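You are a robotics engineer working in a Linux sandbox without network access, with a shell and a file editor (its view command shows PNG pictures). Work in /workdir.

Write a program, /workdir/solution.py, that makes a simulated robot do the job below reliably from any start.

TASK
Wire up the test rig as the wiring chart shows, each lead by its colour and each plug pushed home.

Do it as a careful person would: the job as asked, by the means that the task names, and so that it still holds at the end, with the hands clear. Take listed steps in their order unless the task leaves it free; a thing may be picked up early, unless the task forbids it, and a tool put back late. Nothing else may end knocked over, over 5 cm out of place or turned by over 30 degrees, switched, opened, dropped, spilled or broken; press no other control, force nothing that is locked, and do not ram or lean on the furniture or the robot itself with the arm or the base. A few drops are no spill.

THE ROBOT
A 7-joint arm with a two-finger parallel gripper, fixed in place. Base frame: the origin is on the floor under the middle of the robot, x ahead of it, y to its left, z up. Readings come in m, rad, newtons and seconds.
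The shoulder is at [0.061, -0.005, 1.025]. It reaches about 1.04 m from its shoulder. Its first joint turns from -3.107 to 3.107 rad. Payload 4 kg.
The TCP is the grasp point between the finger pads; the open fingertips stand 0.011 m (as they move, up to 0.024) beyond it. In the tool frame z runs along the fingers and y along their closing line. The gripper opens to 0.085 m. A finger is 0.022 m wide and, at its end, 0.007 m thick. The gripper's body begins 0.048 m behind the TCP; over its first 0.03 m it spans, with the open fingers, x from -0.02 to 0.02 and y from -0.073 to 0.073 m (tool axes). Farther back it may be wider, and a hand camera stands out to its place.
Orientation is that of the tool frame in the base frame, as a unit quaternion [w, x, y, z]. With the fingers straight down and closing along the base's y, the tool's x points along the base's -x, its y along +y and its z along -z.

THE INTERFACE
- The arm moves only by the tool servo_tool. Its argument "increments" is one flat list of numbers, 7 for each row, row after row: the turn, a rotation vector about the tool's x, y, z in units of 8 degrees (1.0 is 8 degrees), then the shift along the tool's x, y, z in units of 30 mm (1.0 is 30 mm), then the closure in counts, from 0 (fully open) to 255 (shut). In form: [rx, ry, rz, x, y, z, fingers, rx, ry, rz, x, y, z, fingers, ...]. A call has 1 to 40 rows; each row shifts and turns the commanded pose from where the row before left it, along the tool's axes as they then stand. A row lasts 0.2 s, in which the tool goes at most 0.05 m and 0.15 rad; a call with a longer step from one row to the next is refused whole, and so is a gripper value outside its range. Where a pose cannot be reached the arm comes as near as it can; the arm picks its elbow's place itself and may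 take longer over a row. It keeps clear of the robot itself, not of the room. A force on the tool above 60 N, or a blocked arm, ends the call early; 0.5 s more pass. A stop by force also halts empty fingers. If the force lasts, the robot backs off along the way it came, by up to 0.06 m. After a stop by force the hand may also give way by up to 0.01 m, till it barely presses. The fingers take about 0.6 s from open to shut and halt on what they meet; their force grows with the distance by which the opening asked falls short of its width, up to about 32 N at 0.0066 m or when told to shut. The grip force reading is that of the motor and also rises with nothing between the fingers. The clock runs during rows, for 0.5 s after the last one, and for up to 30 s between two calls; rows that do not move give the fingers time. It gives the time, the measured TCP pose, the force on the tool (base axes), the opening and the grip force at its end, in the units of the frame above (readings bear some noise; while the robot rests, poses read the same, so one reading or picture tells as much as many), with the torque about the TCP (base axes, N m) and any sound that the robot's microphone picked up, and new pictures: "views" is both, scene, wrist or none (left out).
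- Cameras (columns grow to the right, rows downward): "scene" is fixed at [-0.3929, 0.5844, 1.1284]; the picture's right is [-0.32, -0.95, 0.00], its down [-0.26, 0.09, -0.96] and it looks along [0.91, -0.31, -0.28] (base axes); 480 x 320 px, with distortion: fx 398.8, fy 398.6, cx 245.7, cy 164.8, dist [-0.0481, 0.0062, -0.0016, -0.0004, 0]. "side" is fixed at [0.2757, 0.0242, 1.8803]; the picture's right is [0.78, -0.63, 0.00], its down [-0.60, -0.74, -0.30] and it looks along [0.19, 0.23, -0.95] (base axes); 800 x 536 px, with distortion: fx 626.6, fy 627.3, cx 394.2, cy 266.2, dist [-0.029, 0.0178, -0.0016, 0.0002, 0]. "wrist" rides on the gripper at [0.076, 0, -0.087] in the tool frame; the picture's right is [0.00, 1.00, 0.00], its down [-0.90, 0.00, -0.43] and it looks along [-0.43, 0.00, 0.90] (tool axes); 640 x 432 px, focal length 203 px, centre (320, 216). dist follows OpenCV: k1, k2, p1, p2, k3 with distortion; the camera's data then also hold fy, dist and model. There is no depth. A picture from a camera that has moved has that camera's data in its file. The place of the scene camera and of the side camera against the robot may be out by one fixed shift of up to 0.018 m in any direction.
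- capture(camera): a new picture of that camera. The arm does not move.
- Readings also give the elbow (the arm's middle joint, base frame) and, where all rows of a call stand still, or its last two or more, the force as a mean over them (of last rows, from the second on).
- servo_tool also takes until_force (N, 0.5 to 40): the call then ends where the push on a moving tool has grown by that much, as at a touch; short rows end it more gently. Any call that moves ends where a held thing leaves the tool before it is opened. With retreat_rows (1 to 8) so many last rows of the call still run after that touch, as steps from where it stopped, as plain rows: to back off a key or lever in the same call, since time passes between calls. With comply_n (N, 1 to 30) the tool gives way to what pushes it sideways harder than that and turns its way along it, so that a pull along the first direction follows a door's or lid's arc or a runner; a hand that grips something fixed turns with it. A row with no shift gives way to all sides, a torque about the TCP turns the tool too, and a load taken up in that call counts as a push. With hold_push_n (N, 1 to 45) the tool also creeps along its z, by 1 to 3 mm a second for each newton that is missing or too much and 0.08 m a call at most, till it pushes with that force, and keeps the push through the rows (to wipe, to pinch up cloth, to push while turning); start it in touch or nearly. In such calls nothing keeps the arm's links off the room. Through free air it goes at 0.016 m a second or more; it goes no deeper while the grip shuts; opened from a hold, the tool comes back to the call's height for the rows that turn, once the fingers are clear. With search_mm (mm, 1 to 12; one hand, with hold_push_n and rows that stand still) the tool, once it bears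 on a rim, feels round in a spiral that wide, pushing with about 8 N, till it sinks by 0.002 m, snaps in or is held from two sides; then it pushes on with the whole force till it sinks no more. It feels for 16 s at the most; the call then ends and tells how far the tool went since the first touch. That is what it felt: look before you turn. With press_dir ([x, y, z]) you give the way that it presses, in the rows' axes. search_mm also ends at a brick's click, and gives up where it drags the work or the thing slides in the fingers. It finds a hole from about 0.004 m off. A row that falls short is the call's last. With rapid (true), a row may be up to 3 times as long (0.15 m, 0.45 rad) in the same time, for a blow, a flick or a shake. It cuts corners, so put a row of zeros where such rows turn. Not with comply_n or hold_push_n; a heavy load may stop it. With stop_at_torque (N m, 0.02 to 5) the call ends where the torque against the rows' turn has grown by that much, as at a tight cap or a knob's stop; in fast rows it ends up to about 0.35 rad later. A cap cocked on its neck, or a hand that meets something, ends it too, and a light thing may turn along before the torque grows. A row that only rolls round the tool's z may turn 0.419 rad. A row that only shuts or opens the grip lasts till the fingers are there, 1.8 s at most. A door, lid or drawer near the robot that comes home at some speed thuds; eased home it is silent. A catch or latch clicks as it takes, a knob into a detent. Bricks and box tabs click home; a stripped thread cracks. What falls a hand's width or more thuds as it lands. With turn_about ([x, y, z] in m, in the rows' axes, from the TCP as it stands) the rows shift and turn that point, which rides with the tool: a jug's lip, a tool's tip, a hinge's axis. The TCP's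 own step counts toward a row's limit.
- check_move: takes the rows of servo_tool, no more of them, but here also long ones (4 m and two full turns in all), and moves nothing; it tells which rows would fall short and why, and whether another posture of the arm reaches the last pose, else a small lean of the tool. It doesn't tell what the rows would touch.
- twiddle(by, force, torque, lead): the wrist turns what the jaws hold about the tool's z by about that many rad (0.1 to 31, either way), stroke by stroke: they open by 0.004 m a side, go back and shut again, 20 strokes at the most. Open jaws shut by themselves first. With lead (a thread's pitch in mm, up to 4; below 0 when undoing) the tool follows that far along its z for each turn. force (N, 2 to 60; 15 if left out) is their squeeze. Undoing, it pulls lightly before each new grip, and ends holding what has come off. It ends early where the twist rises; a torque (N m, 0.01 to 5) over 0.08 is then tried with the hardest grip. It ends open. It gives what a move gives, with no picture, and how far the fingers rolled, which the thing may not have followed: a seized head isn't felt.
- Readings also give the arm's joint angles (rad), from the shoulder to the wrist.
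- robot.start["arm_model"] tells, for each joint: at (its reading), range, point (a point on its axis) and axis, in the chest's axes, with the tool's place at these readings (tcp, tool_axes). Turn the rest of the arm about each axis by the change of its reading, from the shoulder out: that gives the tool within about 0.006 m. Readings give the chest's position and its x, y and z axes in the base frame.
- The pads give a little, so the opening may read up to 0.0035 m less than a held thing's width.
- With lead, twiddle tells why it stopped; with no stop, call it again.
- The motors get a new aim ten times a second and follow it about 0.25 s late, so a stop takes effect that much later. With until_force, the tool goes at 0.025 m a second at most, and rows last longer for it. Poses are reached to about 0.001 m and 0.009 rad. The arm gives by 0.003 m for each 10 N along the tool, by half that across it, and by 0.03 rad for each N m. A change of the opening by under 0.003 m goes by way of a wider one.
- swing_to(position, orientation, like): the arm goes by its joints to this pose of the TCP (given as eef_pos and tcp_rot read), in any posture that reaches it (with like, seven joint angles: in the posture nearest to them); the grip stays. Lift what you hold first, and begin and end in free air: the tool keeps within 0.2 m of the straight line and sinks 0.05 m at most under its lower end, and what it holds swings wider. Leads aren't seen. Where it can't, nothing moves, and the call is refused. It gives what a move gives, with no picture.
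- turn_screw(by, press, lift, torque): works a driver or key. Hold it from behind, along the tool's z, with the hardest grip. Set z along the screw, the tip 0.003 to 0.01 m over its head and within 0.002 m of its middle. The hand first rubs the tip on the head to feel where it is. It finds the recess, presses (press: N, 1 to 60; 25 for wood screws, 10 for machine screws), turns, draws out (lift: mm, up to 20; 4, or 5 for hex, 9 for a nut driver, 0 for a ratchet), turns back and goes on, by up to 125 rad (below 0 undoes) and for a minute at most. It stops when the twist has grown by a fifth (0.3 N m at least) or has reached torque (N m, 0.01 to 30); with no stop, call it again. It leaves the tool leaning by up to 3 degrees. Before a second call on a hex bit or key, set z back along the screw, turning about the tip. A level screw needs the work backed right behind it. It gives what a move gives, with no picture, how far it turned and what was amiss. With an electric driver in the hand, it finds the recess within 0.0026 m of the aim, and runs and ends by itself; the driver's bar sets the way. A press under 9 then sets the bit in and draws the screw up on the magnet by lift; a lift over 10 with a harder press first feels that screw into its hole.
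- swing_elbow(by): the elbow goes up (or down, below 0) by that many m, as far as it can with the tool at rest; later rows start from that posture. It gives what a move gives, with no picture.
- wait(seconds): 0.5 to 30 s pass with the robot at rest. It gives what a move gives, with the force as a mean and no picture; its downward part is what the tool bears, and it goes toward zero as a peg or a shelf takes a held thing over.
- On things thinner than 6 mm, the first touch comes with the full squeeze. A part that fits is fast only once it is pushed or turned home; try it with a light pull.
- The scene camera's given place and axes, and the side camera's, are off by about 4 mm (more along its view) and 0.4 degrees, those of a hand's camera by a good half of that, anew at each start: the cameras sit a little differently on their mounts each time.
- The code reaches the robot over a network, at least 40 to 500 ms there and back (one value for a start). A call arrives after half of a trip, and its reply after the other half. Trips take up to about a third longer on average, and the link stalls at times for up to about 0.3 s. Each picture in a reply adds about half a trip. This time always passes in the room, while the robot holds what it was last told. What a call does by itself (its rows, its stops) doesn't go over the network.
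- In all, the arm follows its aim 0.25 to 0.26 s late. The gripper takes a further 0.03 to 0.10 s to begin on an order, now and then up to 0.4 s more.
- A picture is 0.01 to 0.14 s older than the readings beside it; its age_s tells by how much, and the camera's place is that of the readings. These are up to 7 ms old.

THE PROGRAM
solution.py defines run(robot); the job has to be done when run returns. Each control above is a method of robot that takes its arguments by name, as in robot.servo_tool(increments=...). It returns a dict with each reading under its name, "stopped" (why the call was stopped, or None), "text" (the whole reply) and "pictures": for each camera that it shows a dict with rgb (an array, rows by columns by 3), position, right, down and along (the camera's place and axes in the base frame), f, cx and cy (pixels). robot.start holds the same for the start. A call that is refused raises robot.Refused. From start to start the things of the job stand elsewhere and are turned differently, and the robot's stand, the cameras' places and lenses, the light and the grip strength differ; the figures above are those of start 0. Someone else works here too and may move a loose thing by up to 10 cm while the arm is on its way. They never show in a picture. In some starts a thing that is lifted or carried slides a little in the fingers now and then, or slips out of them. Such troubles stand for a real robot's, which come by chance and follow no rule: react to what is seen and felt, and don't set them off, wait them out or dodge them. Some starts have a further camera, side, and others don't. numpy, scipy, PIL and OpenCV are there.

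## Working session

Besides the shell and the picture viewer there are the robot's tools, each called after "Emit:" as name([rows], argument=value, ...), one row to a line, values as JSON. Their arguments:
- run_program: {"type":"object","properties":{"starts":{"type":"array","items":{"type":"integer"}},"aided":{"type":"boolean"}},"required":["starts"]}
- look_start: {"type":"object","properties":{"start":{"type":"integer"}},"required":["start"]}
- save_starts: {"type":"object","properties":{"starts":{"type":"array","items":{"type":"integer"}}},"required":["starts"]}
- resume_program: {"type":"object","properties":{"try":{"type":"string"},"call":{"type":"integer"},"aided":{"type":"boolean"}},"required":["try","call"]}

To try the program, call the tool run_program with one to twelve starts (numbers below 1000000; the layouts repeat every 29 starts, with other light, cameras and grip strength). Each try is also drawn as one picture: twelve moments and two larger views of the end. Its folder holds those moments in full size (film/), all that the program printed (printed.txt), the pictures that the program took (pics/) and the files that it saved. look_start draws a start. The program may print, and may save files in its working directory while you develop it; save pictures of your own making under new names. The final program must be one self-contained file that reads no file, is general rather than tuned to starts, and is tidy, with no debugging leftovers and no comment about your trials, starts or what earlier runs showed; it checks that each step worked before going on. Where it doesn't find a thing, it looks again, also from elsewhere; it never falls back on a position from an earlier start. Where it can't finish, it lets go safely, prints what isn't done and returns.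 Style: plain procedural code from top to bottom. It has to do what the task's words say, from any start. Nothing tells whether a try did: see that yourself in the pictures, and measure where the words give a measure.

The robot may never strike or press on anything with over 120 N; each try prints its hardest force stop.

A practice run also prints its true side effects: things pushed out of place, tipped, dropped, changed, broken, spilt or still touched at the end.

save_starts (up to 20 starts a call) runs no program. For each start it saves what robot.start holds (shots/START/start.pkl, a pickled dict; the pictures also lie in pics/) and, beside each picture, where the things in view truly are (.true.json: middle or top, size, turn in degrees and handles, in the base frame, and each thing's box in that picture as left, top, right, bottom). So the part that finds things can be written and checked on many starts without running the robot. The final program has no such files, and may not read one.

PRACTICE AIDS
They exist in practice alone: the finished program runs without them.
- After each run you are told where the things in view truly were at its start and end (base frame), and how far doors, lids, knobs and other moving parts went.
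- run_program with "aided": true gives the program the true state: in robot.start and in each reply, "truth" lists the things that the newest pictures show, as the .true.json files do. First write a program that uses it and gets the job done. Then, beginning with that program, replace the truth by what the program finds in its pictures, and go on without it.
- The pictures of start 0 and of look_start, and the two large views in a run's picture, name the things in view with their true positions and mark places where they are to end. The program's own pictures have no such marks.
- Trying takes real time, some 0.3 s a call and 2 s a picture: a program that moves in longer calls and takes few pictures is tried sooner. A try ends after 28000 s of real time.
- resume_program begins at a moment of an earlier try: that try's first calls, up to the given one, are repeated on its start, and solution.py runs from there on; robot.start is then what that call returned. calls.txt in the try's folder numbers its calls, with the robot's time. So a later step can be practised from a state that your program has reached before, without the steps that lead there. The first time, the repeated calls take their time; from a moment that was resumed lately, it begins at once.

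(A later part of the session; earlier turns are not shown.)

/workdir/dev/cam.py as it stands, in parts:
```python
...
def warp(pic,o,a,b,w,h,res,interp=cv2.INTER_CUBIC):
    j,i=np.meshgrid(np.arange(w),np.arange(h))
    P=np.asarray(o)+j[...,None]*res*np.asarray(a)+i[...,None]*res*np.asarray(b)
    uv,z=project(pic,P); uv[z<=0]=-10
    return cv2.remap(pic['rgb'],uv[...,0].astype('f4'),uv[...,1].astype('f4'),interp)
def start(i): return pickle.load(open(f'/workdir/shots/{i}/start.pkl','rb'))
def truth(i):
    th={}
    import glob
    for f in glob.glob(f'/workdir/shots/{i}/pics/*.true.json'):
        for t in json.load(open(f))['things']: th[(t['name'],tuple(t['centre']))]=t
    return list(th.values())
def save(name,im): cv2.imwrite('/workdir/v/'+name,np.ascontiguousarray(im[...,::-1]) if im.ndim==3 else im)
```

View /workdir/v/a.png

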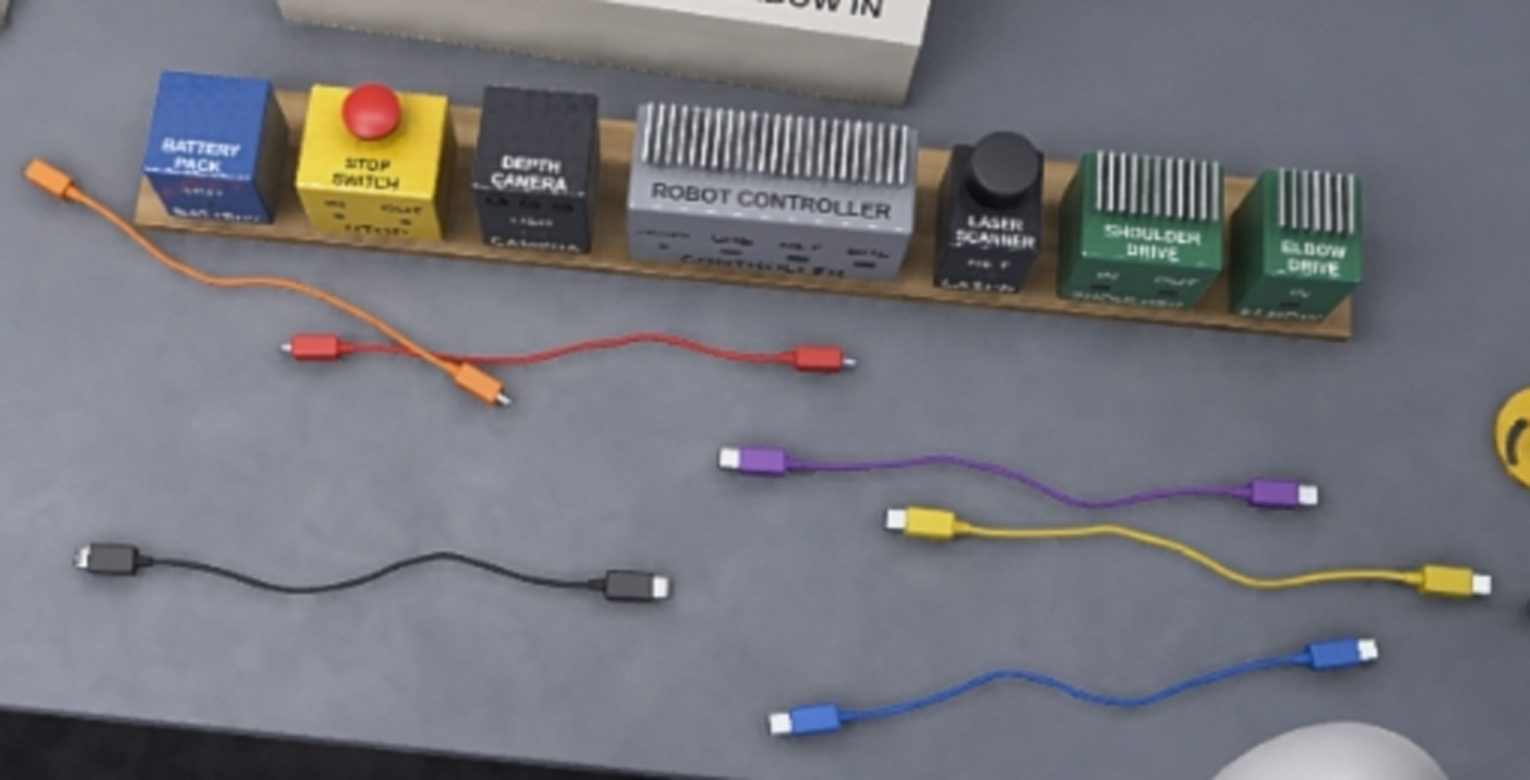

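```bash
cd /workdir; cat > dev/xlib.py <<'E'
import numpy as np, pickle, time
from scipy.spatial.transform import Rotation as Rot
UP=np.array([0,0,1.])
def pose(r):
    w,x,y,z=r['tcp_rot']; return np.array(r['eef_pos'],float), Rot.from_quat([x,y,z,w]).as_matrix()
def orient(yaw,tilt=0.):
    n=np.array([np.cos(yaw),np.sin(yaw),0]); z=n*np.sin(tilt)-UP*np.cos(tilt); x=-n*np.cos(tilt)-UP*np.sin(tilt)
    return np.stack([x,np.cross(z,x),z],1)
def rows_to(p,R,p1,R1,g,step=0.04,turn=0.13):
    rv=Rot.from_matrix(R.T@R1).as_rotvec()
    n=int(max(1,np.ceil(np.linalg.norm(p1-p)/step),np.ceil(np.linalg.norm(rv)/turn)))
    out=[];Rk=R
    for k in range(n):
        out.append([*(rv/n/np.radians(8)),*(Rk.T@(p1-p)/n/0.03),g]); Rk=Rk@Rot.from_rotvec(rv/n).as_matrix()
    return out
S={}
def servo(robot,rows,**kw):
    r=robot.servo_tool(increments=[float(v) for row in rows for v in row],**kw); S['r']=r; return r
def go(robot,p1,R1,g=0,views='none',step=0.04,**kw):
    p,R=pose(S['r']); rows=rows_to(p,R,np.array(p1,float),R1,g,step)
    while len(rows)>40: servo(robot,rows[:40]); rows=rows[40:]
    if views!='none': kw['views']=views
    r=servo(robot,rows,**kw)
    p,R=pose(r); print('go',np.round(p1,4),'err',np.round((p-p1)*1000,1),np.round(np.degrees(Rot.from_matrix(R@R1.T).as_rotvec()),2),r['stopped'],r['wrist_force'],r['opening'],r['time'])
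    return r
LOG=[]
def snap(robot,name,cam='wrist'):
    r=robot.capture(camera=cam); LOG.append((name,r['pictures'][cam],{k:v for k,v in S['r'].items() if k!='pictures'})); return r
def dump(): pickle.dump(LOG,open('log.pkl','wb'))
E
cat > dev/x1.py <<'E'
def run(robot):
    S['r']=robot.start
    t=time.time()
    R=orient(0)
    r=go(robot,[0.45,-0.1,1.05],R); print(r['text']); print(r.keys())
    r=snap(robot,'high'); print(r.keys(), r['text'])
    for k,y in enumerate([0.23,0.13,0.03,-0.07,-0.17,-0.27,-0.37,-0.44]):
        go(robot,[0.52,y,0.84],orient(0,np.radians(20)))
        snap(robot,f'a{k}')
    for k,y in enumerate([-0.44,-0.32,-0.2,-0.08,0.04,0.16]):
        go(robot,[0.535,y,0.80],orient(0,np.radians(20)),g=200)
        snap(robot,f'b{k}')
    snap(robot,'scene','scene');snap(robot,'side','side')
    go(robot,[0.45,0.16,0.9],R)
    dump(); print(time.time()-t)
E
cat dev/xlib.py dev/x1.py > solution.py
```

```text
(no output)
```

Emit:
run_program(starts=[3])

```text
start 3: the program ran to its end; ended at 28 s after 33 calls; force stops 0; side effects: none; picture: runs/003_start3/film.png
truly, at the start (base frame, m): red lead middle [0.386, 0.069, 0.743]; red plug middle [0.408, 0.226, 0.747], turned -8.0 degrees; red plug middle [0.363, -0.088, 0.747], turned 172.0 degrees; orange lead middle [0.489, 0.158, 0.743]; orange plug middle [0.529, 0.311, 0.747], turned -15.0 degrees; orange plug middle [0.449, 0.004, 0.747], turned 165.0 degrees; black lead middle [0.338, 0.206, 0.743]; black plug middle [0.343, 0.365, 0.746], turned -2.0 degrees; black plug middle [0.332, 0.048, 0.746], turned 178.0 degrees; yellow lead middle [0.387, -0.328, 0.743]; yellow plug middle [0.366, -0.169, 0.747], turned 8.0 degrees; yellow plug middle [0.408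, -0.487, 0.747], turned -172.0 degrees; blue lead middle [0.284, -0.264, 0.743]; blue plug middle [0.28, -0.104, 0.747], turned 2.0 degrees; blue plug middle [0.289, -0.425, 0.747], turned -178.0 degrees; purple lead middle [0.478, -0.279, 0.743]
truly, at the end (base frame, m): red lead middle [0.386, 0.069, 0.743]; red plug middle [0.408, 0.226, 0.747], turned -8.0 degrees; red plug middle [0.363, -0.088, 0.747], turned 172.0 degrees; orange lead middle [0.489, 0.158, 0.743]; orange plug middle [0.529, 0.311, 0.747], turned -15.0 degrees; orange plug middle [0.449, 0.004, 0.747], turned 165.0 degrees; black lead middle [0.338, 0.206, 0.743]; black plug middle [0.343, 0.365, 0.746], turned -2.0 degrees; black plug middle [0.332, 0.048, 0.746], turned 178.0 degrees; yellow lead middle [0.387, -0.328, 0.743]; yellow plug middle [0.366, -0.169, 0.747], turned 8.0 degrees; yellow plug middle [0.408, -0.487, 0.747], turned -172.0 degrees; blue lead middle [0.284, -0.264, 0.743]; blue plug middle [0.28, -0.104, 0.747], turned 2.0 degrees; blue plug middle [0.289, -0.425, 0.747], turned -178.0 degrees; purple lead middle [0.478, -0.279, 0.743]
go [ 0.45 -0.1   1.05] err [-1.3 -2.2 -2.2] [0. 0. 0.] None [-0.6, -0.4, 0.5] 0.0852 2.7
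time: 2.7
eef_pos: [0.4487, -0.1022, 1.0478]
tcp_rot: [0.0, 0.0, 1.0, 0.0]
wrist_force: [-0.6, -0.4, 0.5]
moment: [0.0, -0.02, -0.02]
opening: 0.0852
finger_force: 0.1
joint angles: [-0.438, 0.244, -0.23, 1.58, 0.056, 1.325, -2.941]
elbow: [0.1459, -0.048, 1.434]
joints allow a turn about the tool's z of: [0.175, -6.283]
chest position: [-0.0001, 0.0, 1.0248]
chest axes: [[1.0, 0.0, 0.0], [0.0, 1.0, 0.0], [0.0, 0.0, 1.0]]
dict_keys(['stopped', 'text', 'time', 'eef_pos', 'tcp_rot', 'wrist_force', 'moment', 'opening', 'finger_force', 'joint angles', 'elbow', "joints allow a turn about the tool's z of", 'chest position', 'chest axes', 'pictures'])
dict_keys(['stopped', 'text', 'taken', 'pictures']) taken
go [0.52 0.23 0.84] err [1.8 1.4 2.9] [-0.13 -0.15  0.09] None [-0.4, -0.5, 0.1] 0.0852 5.9
go [0.52 0.13 0.84] err [ 0.8  0.8 -1.8] [ 0.   -0.15  0.  ] None [0.0, 0.5, 0.6] 0.0852 7.9
go [0.52 0.03 0.84] err [-2.8  0.   2.1] [0.  0.3 0. ] None [0.5, -0.9, 0.5] 0.0852 9.2
go [ 0.52 -0.07  0.84] err [-0.5 -0.2  1.2] [0.34 0.19 0.06] None [1.0, 0.1, 0.5] 0.0852 10.5
go [ 0.52 -0.17  0.84] err [ 0.1  0.6 -4.5] [-0.11 -0.17 -0.02] None [0.2, 0.6, -0.2] 0.0852 11.9
go [ 0.52 -0.27  0.84] err [ 4.4 -1.5  1.8] [-0.02 -0.17  0.11] None [0.6, -0.5, 0.4] 0.0852 13.2
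go [ 0.52 -0.37  0.84] err [-3.7 -0.9  1.1] [ 0.02  0.42 -0.11] None [-0.9, -0.8, 0.6] 0.0852 14.4
go [ 0.52 -0.44  0.84] err [-1.1  2.2  2. ] [ 0.13 -0.15 -0.09] None [0.1, -0.9, 0.7] 0.0852 15.5
go [ 0.535 -0.44   0.8  ] err [ 0.1  0.7 -1.8] [-0.21 -0.04 -0.15] None [0.3, -0.1, 1.7] 0.018 17.1
go [ 0.535 -0.32   0.8  ] err [ 0.2 -0.8  1.1] [-0.21 -0.04 -0.15] None [0.3, -0.4, -0.4] 0.018 19.1
go [ 0.535 -0.2    0.8  ] err [0.6 0.8 0.2] [-0.15 -0.04  0.21] None [0.3, 0.2, -0.5] 0.018 20.8
go [ 0.535 -0.08   0.8  ] err [ 0.5  0.  -0.7] [ 0.34 -0.17  0.06] None [0.2, -0.4, -0.2] 0.018 22.2
go [0.535 0.04  0.8  ] err [-0.6  0.8  1.9] [-0.13 -0.04  0.09] None [0.8, 0.6, 0.1] 0.018 23.6
go [0.535 0.16  0.8  ] err [ 0.8 -0.5  0. ] [0.   0.08 0.  ] None [0.5, 1.1, -0.1] 0.018 25.1
go [0.45 0.16 0.9 ] err [-1.1  1.2 -0.8] [ 0.    0.34 -0.23] None [0.6, -0.5, -0.1] 0.0846 27.5
37.2102575302124
```

```bash
cd /workdir; ls runs runs/003_start3 runs/003_start3/*/ | head -80; cat runs/003_start3/calls.txt | head; cd dev; python3 -c "
from cam import *
from xlib import *
L=pickle.load(open('../runs/003_start3/log.pkl','rb'))
for n,p,r in L:
    P,R=pose(r)
    print(n,np.round(R.T@(p['position']-P),4),np.round(R.T@p['along'],4),np.round(R.T@p['right'],4),p['f'],p['age_s'])
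D={n:p['rgb'] for n,p,r in L}
save('a.png',np.vstack([np.hstack([D['high'],D['a0']]),np.hstack([D['a3'],D['b3']])]))
"
```

```text
runs:
003_start3

runs/003_start3:
calls.txt
film
film.png
log.pkl
pics
printed.txt
solution.py

runs/003_start3/film/:
00_0s.png
01_6s.png
02_6s.png
03_12s.png
04_12s.png
05_17s.png
06_17s.png
07_22s.png
08_22s.png
09_25s.png
10_25s.png
11_28s.png

runs/003_start3/pics/:
000_scene.json
000_scene.png
000_side.json
000_side.png
000_wrist.json
000_wrist.png
002_wrist.json
002_wrist.png
005_wrist.json
005_wrist.png
007_wrist.json
007_wrist.png
009_wrist.json
009_wrist.png
011_wrist.json
011_wrist.png
014_wrist.json
014_wrist.png
016_wrist.json
016_wrist.png
018_wrist.json
018_wrist.png
020_wrist.json
020_wrist.png
023_wrist.json
023_wrist.png
025_wrist.json
025_wrist.png
027_wrist.json
027_wrist.png
030_wrist.json
030_wrist.png
032_wrist.json
032_wrist.png
034_wrist.json
034_wrist.png
035_scene.json
035_scene.png
036_side.json
036_side.png
1 2.7 s servo_tool
2 2.8 s capture
3 5.9 s servo_tool
4 5.9 s capture
5 7.9 s servo_tool
6 8.0 s capture
7 9.2 s servo_tool
8 9.2 s capture
9 10.5 s servo_tool
10 10.5 s capture
high [ 0.0754 -0.0002 -0.0868] [-4.313e-01 -8.000e-04  9.022e-01] [-2.e-03  1.e+00 -1.e-04] 202.7 0.13
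a0 [ 0.0751 -0.0002 -0.0872] [-4.309e-01 -8.000e-04  9.024e-01] [-2.4e-03  1.0e+00 -3.0e-04] 202.7 0.12
a1 [ 0.0753 -0.0005 -0.0868] [-4.300e-01 -3.000e-04  9.028e-01] [0.e+00 1.e+00 3.e-04] 202.7 0.11
a2 [ 0.0753 -0.0007 -0.0866] [-0.4317 -0.0013  0.902 ] [-1.7e-03  1.0e+00  6.0e-04] 202.7 0.106
a3 [ 0.0754 -0.0005 -0.0867] [-0.4312 -0.0016  0.9023] [-2.e-03  1.e+00  8.e-04] 202.7 0.118
a4 [ 0.0753  0.0001 -0.0868] [-4.317e-01 -4.000e-04  9.020e-01] [-1.4e-03  1.0e+00 -3.0e-04] 202.7 0.108
a5 [ 0.0757 -0.0004 -0.0865] [-0.4311 -0.0018  0.9023] [-2.2e-03  1.0e+00  9.0e-04] 202.7 0.104
a6 [ 0.0758  0.     -0.0865] [-0.4317 -0.0012  0.902 ] [-1.e-03  1.e+00  8.e-04] 202.7 0.126
a7 [ 0.076  -0.0004 -0.0859] [-0.4323 -0.002   0.9017] [-0.0017  1.      0.0014] 202.7 0.132
b0 [ 0.0756 -0.0001 -0.0864] [-4.321e-01 -5.000e-04  9.018e-01] [-1.5e-03  1.0e+00 -3.0e-04] 202.7 0.115
b1 [ 0.0756 -0.0001 -0.0864] [-4.323e-01 -8.000e-04  9.017e-01] [-1.6e-03  1.0e+00  1.0e-04] 202.7 0.115
b2 [ 0.0753 -0.0004 -0.0869] [-0.4314 -0.0011  0.9021] [-2.0e-04  1.0e+00  1.1e-03] 202.7 0.105
b3 [ 0.0752 -0.0007 -0.0868] [-4.309e-01 -2.000e-04  9.023e-01] [6.e-04 1.e+00 5.e-04] 202.7 0.118
b4 [ 0.0751  0.0001 -0.0866] [-0.4299 -0.0013  0.9029] [-1.4e-03  1.0e+00  8.0e-04] 202.7 0.124
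b5 [ 0.0753 -0.0007 -0.0866] [-4.313e-01 -8.000e-04  9.022e-01] [-9.e-04  1.e+00  4.e-04] 202.7 0.114
scene [ 0.2779 -1.0716 -0.5018] [-0.1751  0.874   0.4532] [-0.8832 -0.3429  0.3201] 346.8 0.1
side [ 0.0095 -0.0362 -1.0901] [ 0.0497 -0.1323  0.9899] [ 0.3894 -0.9102 -0.1411] 576.0 0.112
```

View /workdir/v/a.png

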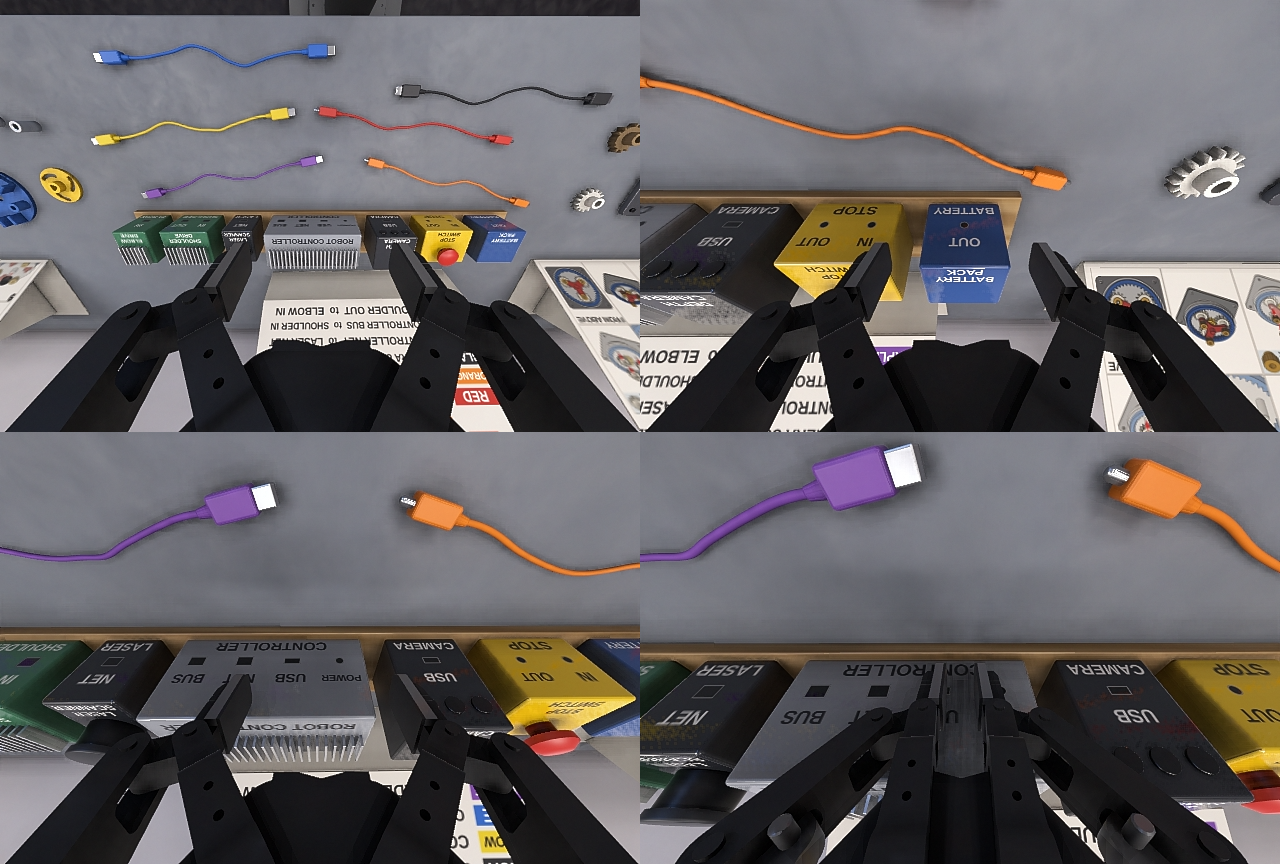

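```bash
cd /workdir/dev; python3 -c "
from cam import *
from xlib import *
L=pickle.load(open('../runs/003_start3/log.pkl','rb'))
D={n:p for n,p,r in L}
out=[]
for n in ['a1','a2','a3','a4','b3','b4']:
    out.append(warp(D[n],[0.58,0.2,0.84],[0,-1,0],[0,0,-1],1500,330,0.0003))
save('a.png',np.vstack(out))
"
```

```text
(no output)
```

View /workdir/v/a.png

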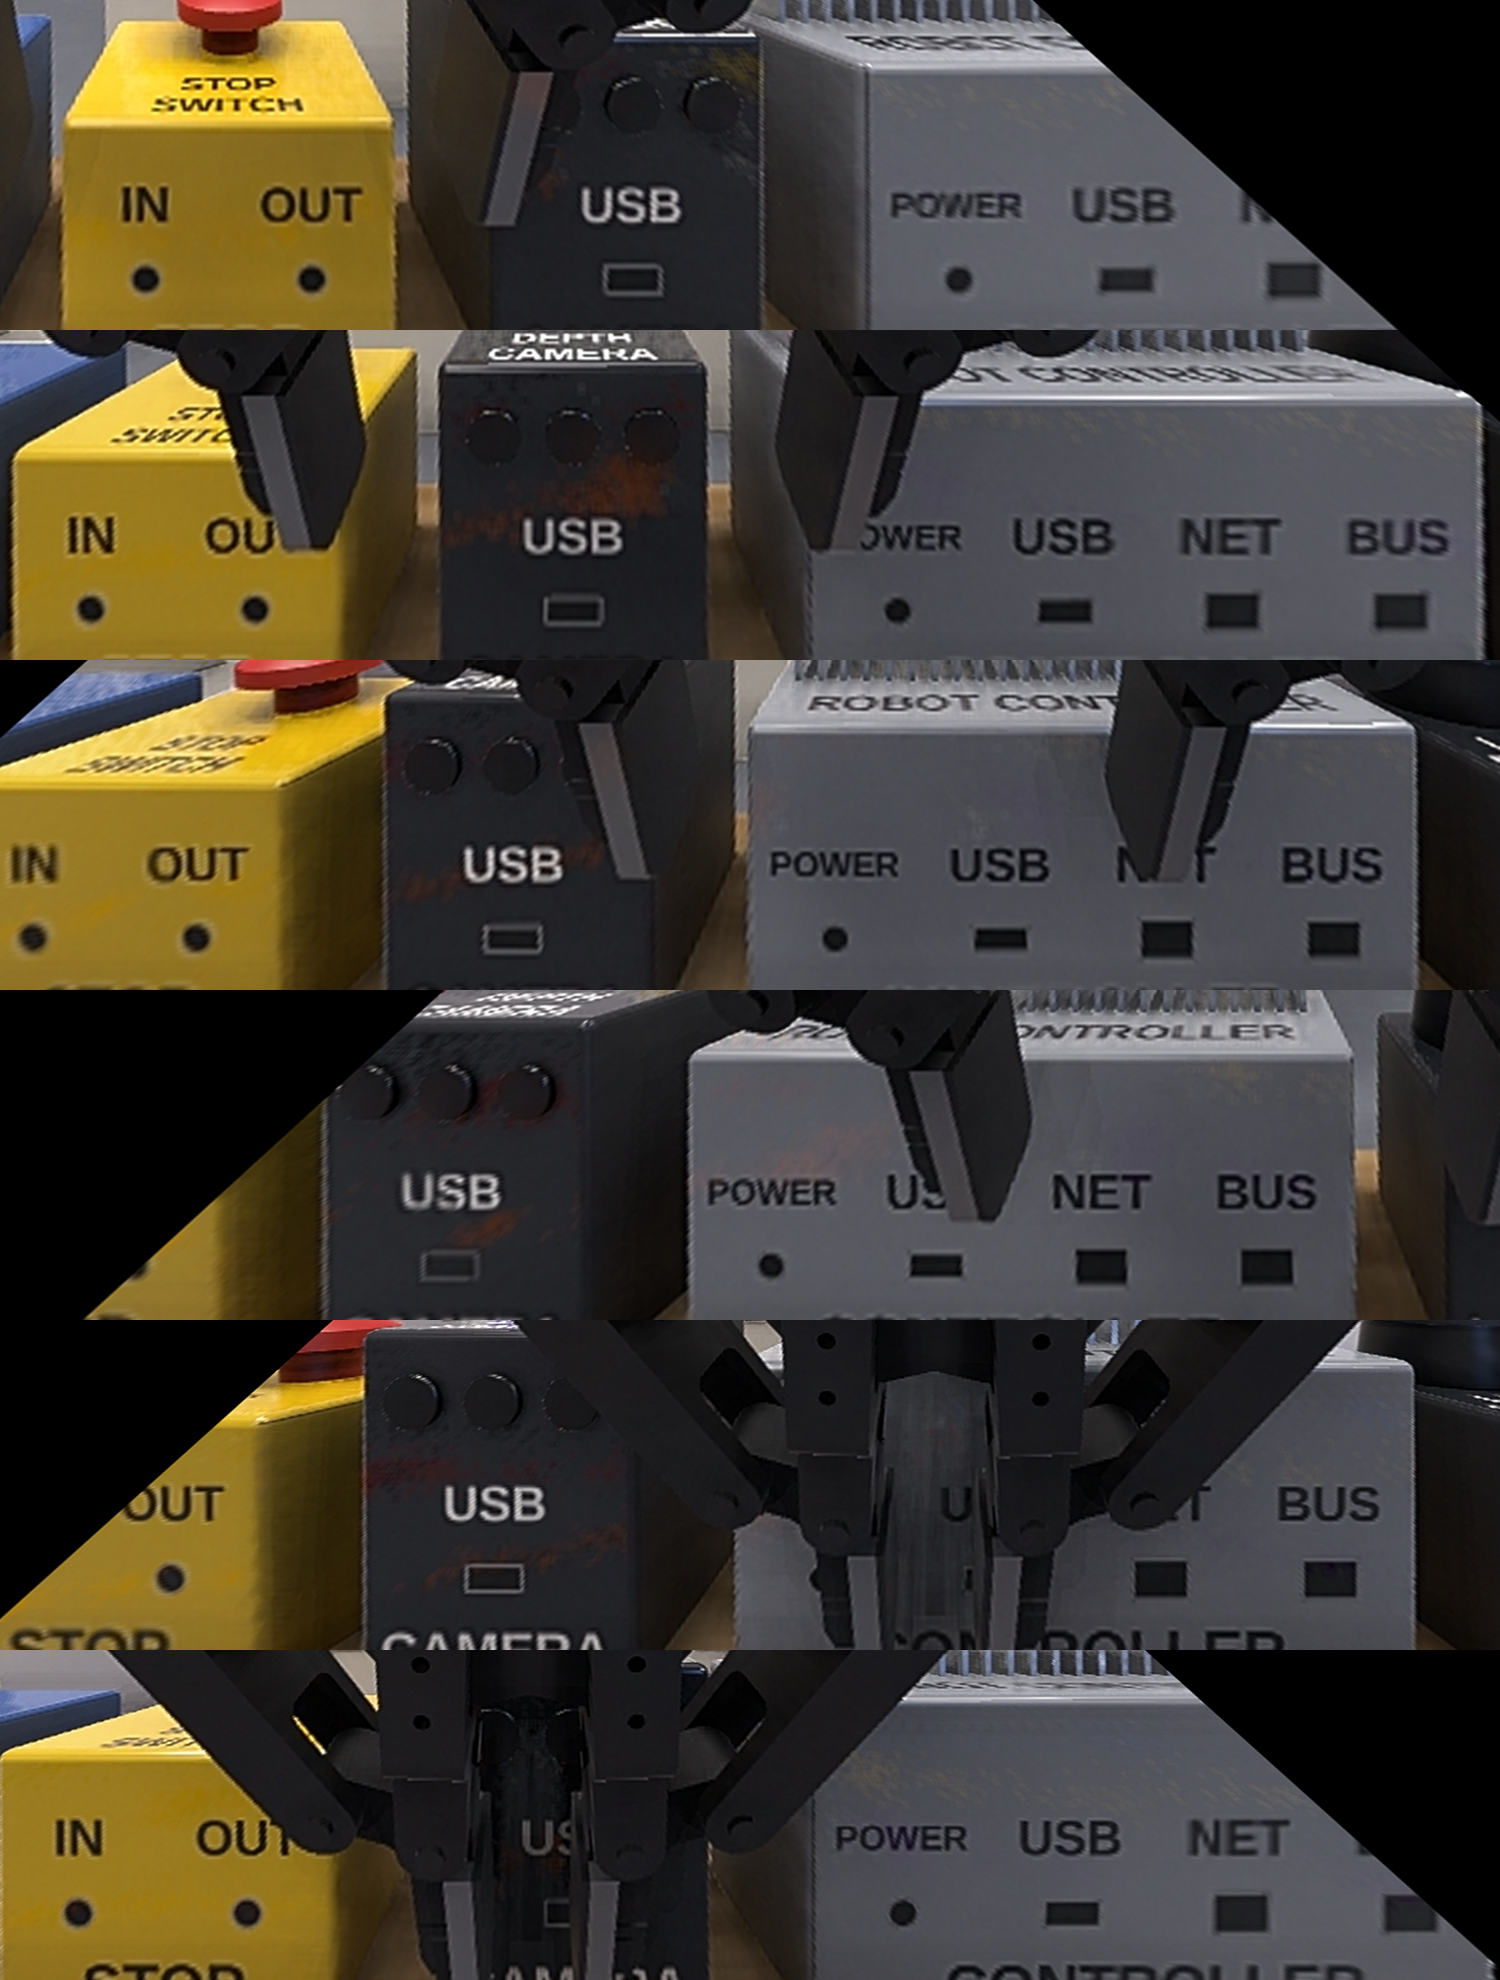

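```bash
cd /workdir/dev; python3 -c "
from cam import *
from xlib import *
L=pickle.load(open('../runs/003_start3/log.pkl','rb'))
for n,p,r in L[:-2]: print(n,r['eef_pos'],r['joint angles'],r['elbow'],r.get('joints allow a turn about the tool\'s z of'))
for i in range(0,40,3): print(i,start(i)['joint angles'])
print(start(3)['arm_model'])
"
cat > chart.py <<'E'
from cam import *
out=[]
for i in range(29):
    s=start(i); p=s['pictures']['side']; im=p['rgb']
    g=im.min(2); 
    # the chart: the biggest bright, low-saturation blob holding dark text
    hsv=cv2.cvtColor(im,cv2.COLOR_RGB2HSV)
    T=truth(i); c=np.mean([t['centre'] for t in T if 'lead' in t['name']],0)
    a=np.mean([t['centre'] for t in T if t['name'] in('red lead','orange lead','black lead')],0)
    b=np.mean([t['centre'] for t in T if t['name'] in('blue lead','yellow lead','purple lead')],0)
    u=b-a;u[2]=0;u/=np.linalg.norm(u); n=np.array([-u[1],u[0],0])
    up=(n*0.5+np.array([0,0,.866]))
    o=c+n*0.33+up*0.40-u*0.30
    out.append(warp(p,o,u,-up,320,230,0.0019,cv2.INTER_LINEAR))
out.append(out[0]*0)
save('a.png',np.vstack([np.hstack(out[k:k+6]) for k in range(0,30,6)]))
E
python3 chart.py
```

```text
high [0.4487, -0.1022, 1.0478] [-0.438, 0.244, -0.23, 1.58, 0.056, 1.325, -2.941] [0.1459, -0.048, 1.434] [0.175, -6.283]
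a0 [0.5218, 0.2314, 0.8429] [1.147, 0.705, 0.864, 1.916, -0.773, 0.51, -2.997] [0.1809, 0.2483, 1.341] [0.349, -6.283]
a1 [0.5208, 0.1308, 0.8382] [0.929, 0.623, 0.824, 2.073, -0.969, 0.422, -2.564] [0.2167, 0.1945, 1.3684] [0.698, -6.283]
a2 [0.5172, 0.03, 0.8421] [0.604, 0.539, 0.719, 2.142, -1.035, 0.396, -2.227] [0.248, 0.1173, 1.3838] [1.047, -6.283]
a3 [0.5195, -0.0702, 0.8412] [0.269, 0.538, 0.648, 2.117, -1.094, 0.459, -1.913] [0.2731, 0.0528, 1.3855] [1.222, -6.283]
a4 [0.5201, -0.1694, 0.8355] [-0.005, 0.595, 0.627, 2.026, -1.115, 0.56, -1.689] [0.2974, -0.0065, 1.3718] [1.396, -6.283]
a5 [0.5244, -0.2715, 0.8418] [-0.22, 0.684, 0.658, 1.829, -1.045, 0.738, -1.63] [0.3201, -0.0661, 1.3492] [1.571, -6.283]
a6 [0.5163, -0.3709, 0.8411] [-0.417, 0.794, 0.668, 1.599, -0.997, 0.897, -1.604] [0.3353, -0.1252, 1.3147] [1.571, -6.283]
a7 [0.5189, -0.4378, 0.842] [-0.546, 0.885, 0.663, 1.391, -0.984, 1.009, -1.621] [0.338, -0.1767, 1.2858] [1.571, -5.934]
b0 [0.5351, -0.4393, 0.7982] [-0.538, 0.969, 0.648, 1.375, -1.047, 0.953, -1.595] [0.3539, -0.1865, 1.2593] [1.571, -5.934]
b1 [0.5352, -0.3208, 0.8011] [-0.339, 0.815, 0.609, 1.714, -1.107, 0.749, -1.555] [0.3494, -0.1071, 1.3096] [1.571, -6.283]
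b2 [0.5356, -0.1992, 0.8002] [-0.106, 0.707, 0.571, 1.957, -1.211, 0.562, -1.571] [0.333, -0.0343, 1.3396] [1.571, -6.283]
b3 [0.5355, -0.08, 0.7993] [0.138, 0.641, 0.504, 2.094, -1.309, 0.389, -1.693] [0.3132, 0.0295, 1.3589] [1.396, -6.283]
b4 [0.5344, 0.0408, 0.8019] [0.506, 0.635, 0.555, 2.115, -1.229, 0.298, -2.079] [0.2834, 0.1161, 1.3639] [1.047, -6.283]
b5 [0.5358, 0.1595, 0.8] [0.906, 0.733, 0.738, 2.016, -1.079, 0.382, -2.545] [0.2435, 0.2222, 1.3341] [0.698, -6.283]
0 [0.213, 0.192, 0.56, 1.634, -0.105, 1.346, -2.78]
3 [-0.929, 0.058, 0.038, 1.55, -0.002, 1.536, -2.176]
6 [0.349, 0.466, -0.34, 1.241, 0.152, 1.459, 2.47]
9 [2.084, -0.613, 1.386, 1.475, 0.613, 1.754, 2.531]
12 [0.988, 0.271, -0.016, 1.419, 0.003, 1.452, 2.14]
15 [2.183, -0.457, 1.267, 1.607, 0.436, 1.67, 2.239]
18 [-0.407, 0.243, 0.435, 1.377, -0.101, 1.545, -2.309]
21 [1.005, 0.274, -0.012, 1.426, 0.002, 1.442, 2.122]
24 [0.646, 0.234, -0.026, 1.293, 0.005, 1.614, 2.471]
27 [2.162, -0.773, 1.421, 1.623, 0.766, 1.635, 2.403]
30 [0.068, 0.408, 0.705, 1.461, -0.265, 1.37, -2.492]
33 [-0.777, 0.674, -1.6, 1.475, 0.677, 1.665, 2.382]
36 [2.185, -0.438, 1.276, 1.588, 0.421, 1.679, 2.25]
39 [2.077, -0.358, 1.319, 1.58, 0.347, 1.649, 2.396]
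{'at': [-0.92764, 0.0569, 0.0377, 1.54915, -0.00227, 1.53537, -2.17625], 'range': [[-3.05433, 3.05433], [-2.19911, 2.19911], [-3.05433, 3.05433], [0.03491, 2.53073], [-3.05433, 3.05433], [-2.04204, 2.04204], [-3.05433, 3.05433]], 'point': [[0.06, 0.0, -0.1284], [0.0557, -0.0032, 0.0], [0.0578, -0.0166, 0.21], [0.0702, -0.0226, 0.4201], [0.194, -0.1902, 0.4127], [0.2544, -0.2772, 0.409], [0.2545, -0.2771, 0.2415]], 'axis': [[0.0, 0.0, 1.0], [0.8002, 0.5997, 0.0], [-0.0341, 0.0455, -0.9984], [0.8223, 0.5691, -0.0021], [-0.5687, 0.8218, 0.0353], [0.8223, 0.5691, 0.0001], [-0.0001, 0.0, 1.0]], 'slides': [False, False, False, False, False, False, False], 'tcp': [0.2545, -0.2771, 0.0995], 'tool_axes': [[-1.0, 0.0, -0.0001], [0.0, 1.0, 0.0], [0.0001, 0.0, -1.0]]}
```

View /workdir/v/a.png

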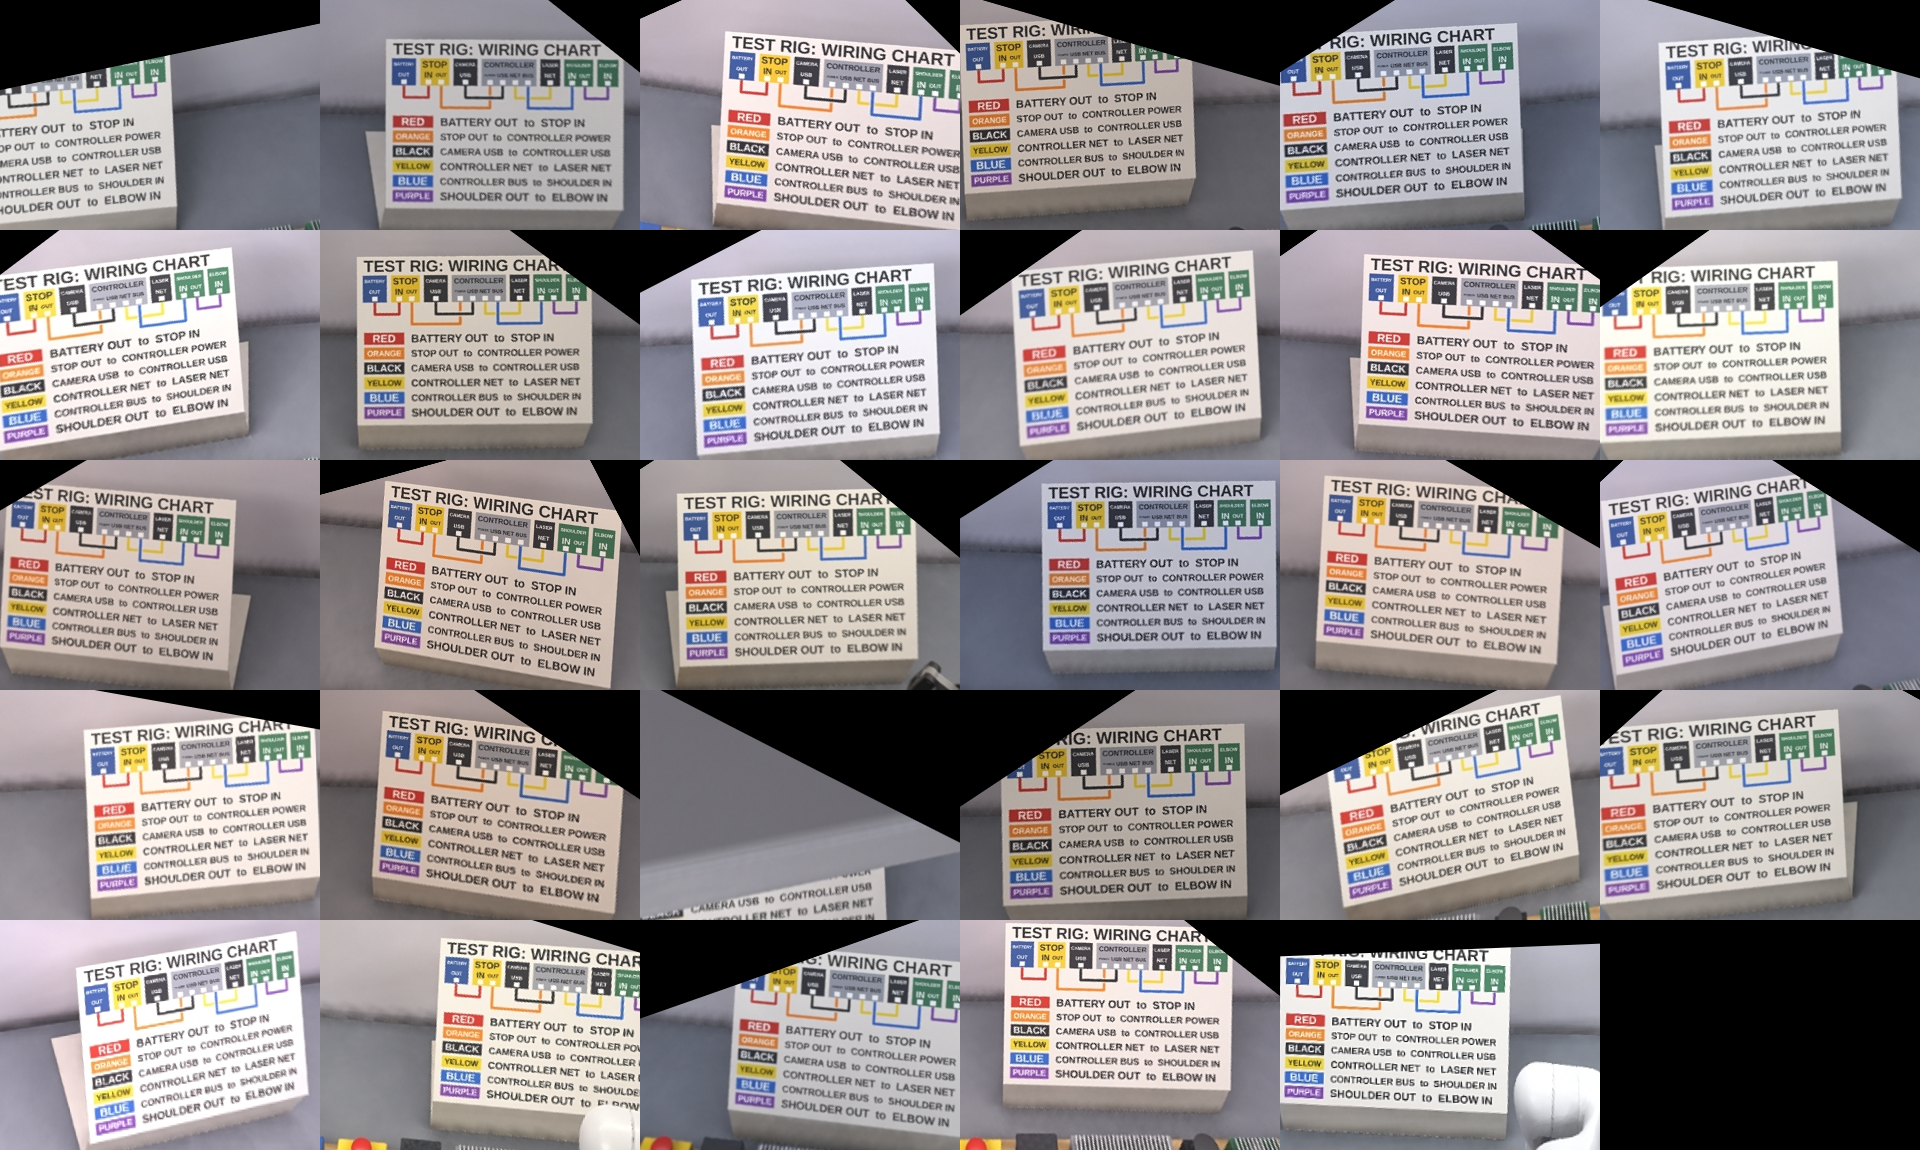

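```bash
cd /workdir
cd dev; cat > m1.py <<'E'
from cam import *
from xlib import *
L=pickle.load(open('../runs/003_start3/log.pkl','rb'))
V=[p for n,p,r in L if n[0]=='a']
best=[]
for x in np.arange(0.550,0.562,0.001):
  for yaw in np.radians([-1.5,-1,-.5,0,.5,1,1.5]):
    u=np.array([np.sin(yaw),-np.cos(yaw),0])
    W=[warp(p,np.array([x,-0.1,0.80])-u*0.4,u,[0,0,-1],800,45,0.001,cv2.INTER_LINEAR).astype('f4').mean(2) for p in V]
    e=0
    for k in range(7):
        yc=(V[k]['position'][1]+V[k+1]['position'][1])/2; c=int((0.3-yc)*1000)
        a=W[k][22:,c-50:c+50];b=W[k+1][22:,c-50:c+50]
        e+=np.corrcoef(a.ravel(),b.ravel())[0,1]
    best.append((e,x,yaw))
best.sort(reverse=True);print(best[:3])
e,x,yaw=best[0]
u=np.array([np.sin(yaw),-np.cos(yaw),0])
W=np.array([warp(p,np.array([x,-0.1,0.87])-u*0.42,u,[0,0,-1],1700,280,0.0005) for p in V])
ys=np.array([(0.32-p['position'][1])/0.0005 for p in V])
idx=np.abs(np.arange(1700)[None]-ys[:,None]).argmin(0)
M=W[idx,:,np.arange(1700)].transpose(1,0,2).copy()
n=np.array([np.cos(yaw),np.sin(yaw),0])
T=warp(L[0][1],np.array([x,-0.1,0.75])-u*0.42+n*0.12,u,-n,1700,300,0.0005)
for k in range(0,1700,100): cv2.line(M,(k,270),(k,280),(255,255,0)); cv2.putText(M,str(k//2-420),(k,268),0,.4,(255,255,0))
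for k in range(0,280,20): cv2.line(M,(0,k),(10,k),(255,255,0)); cv2.putText(M,str(870-k//2),(12,k+4),0,.35,(255,255,0))
save('a.png',np.vstack([M,T]))
E
python3 m1.py
```

```text
[(np.float64(4.909614511542164), np.float64(0.556), np.float64(0.0)), (np.float64(4.845452881530576), np.float64(0.555), np.float64(0.0)), (np.float64(4.573685831281936), np.float64(0.555), np.float64(-0.008726646259971648))]
```

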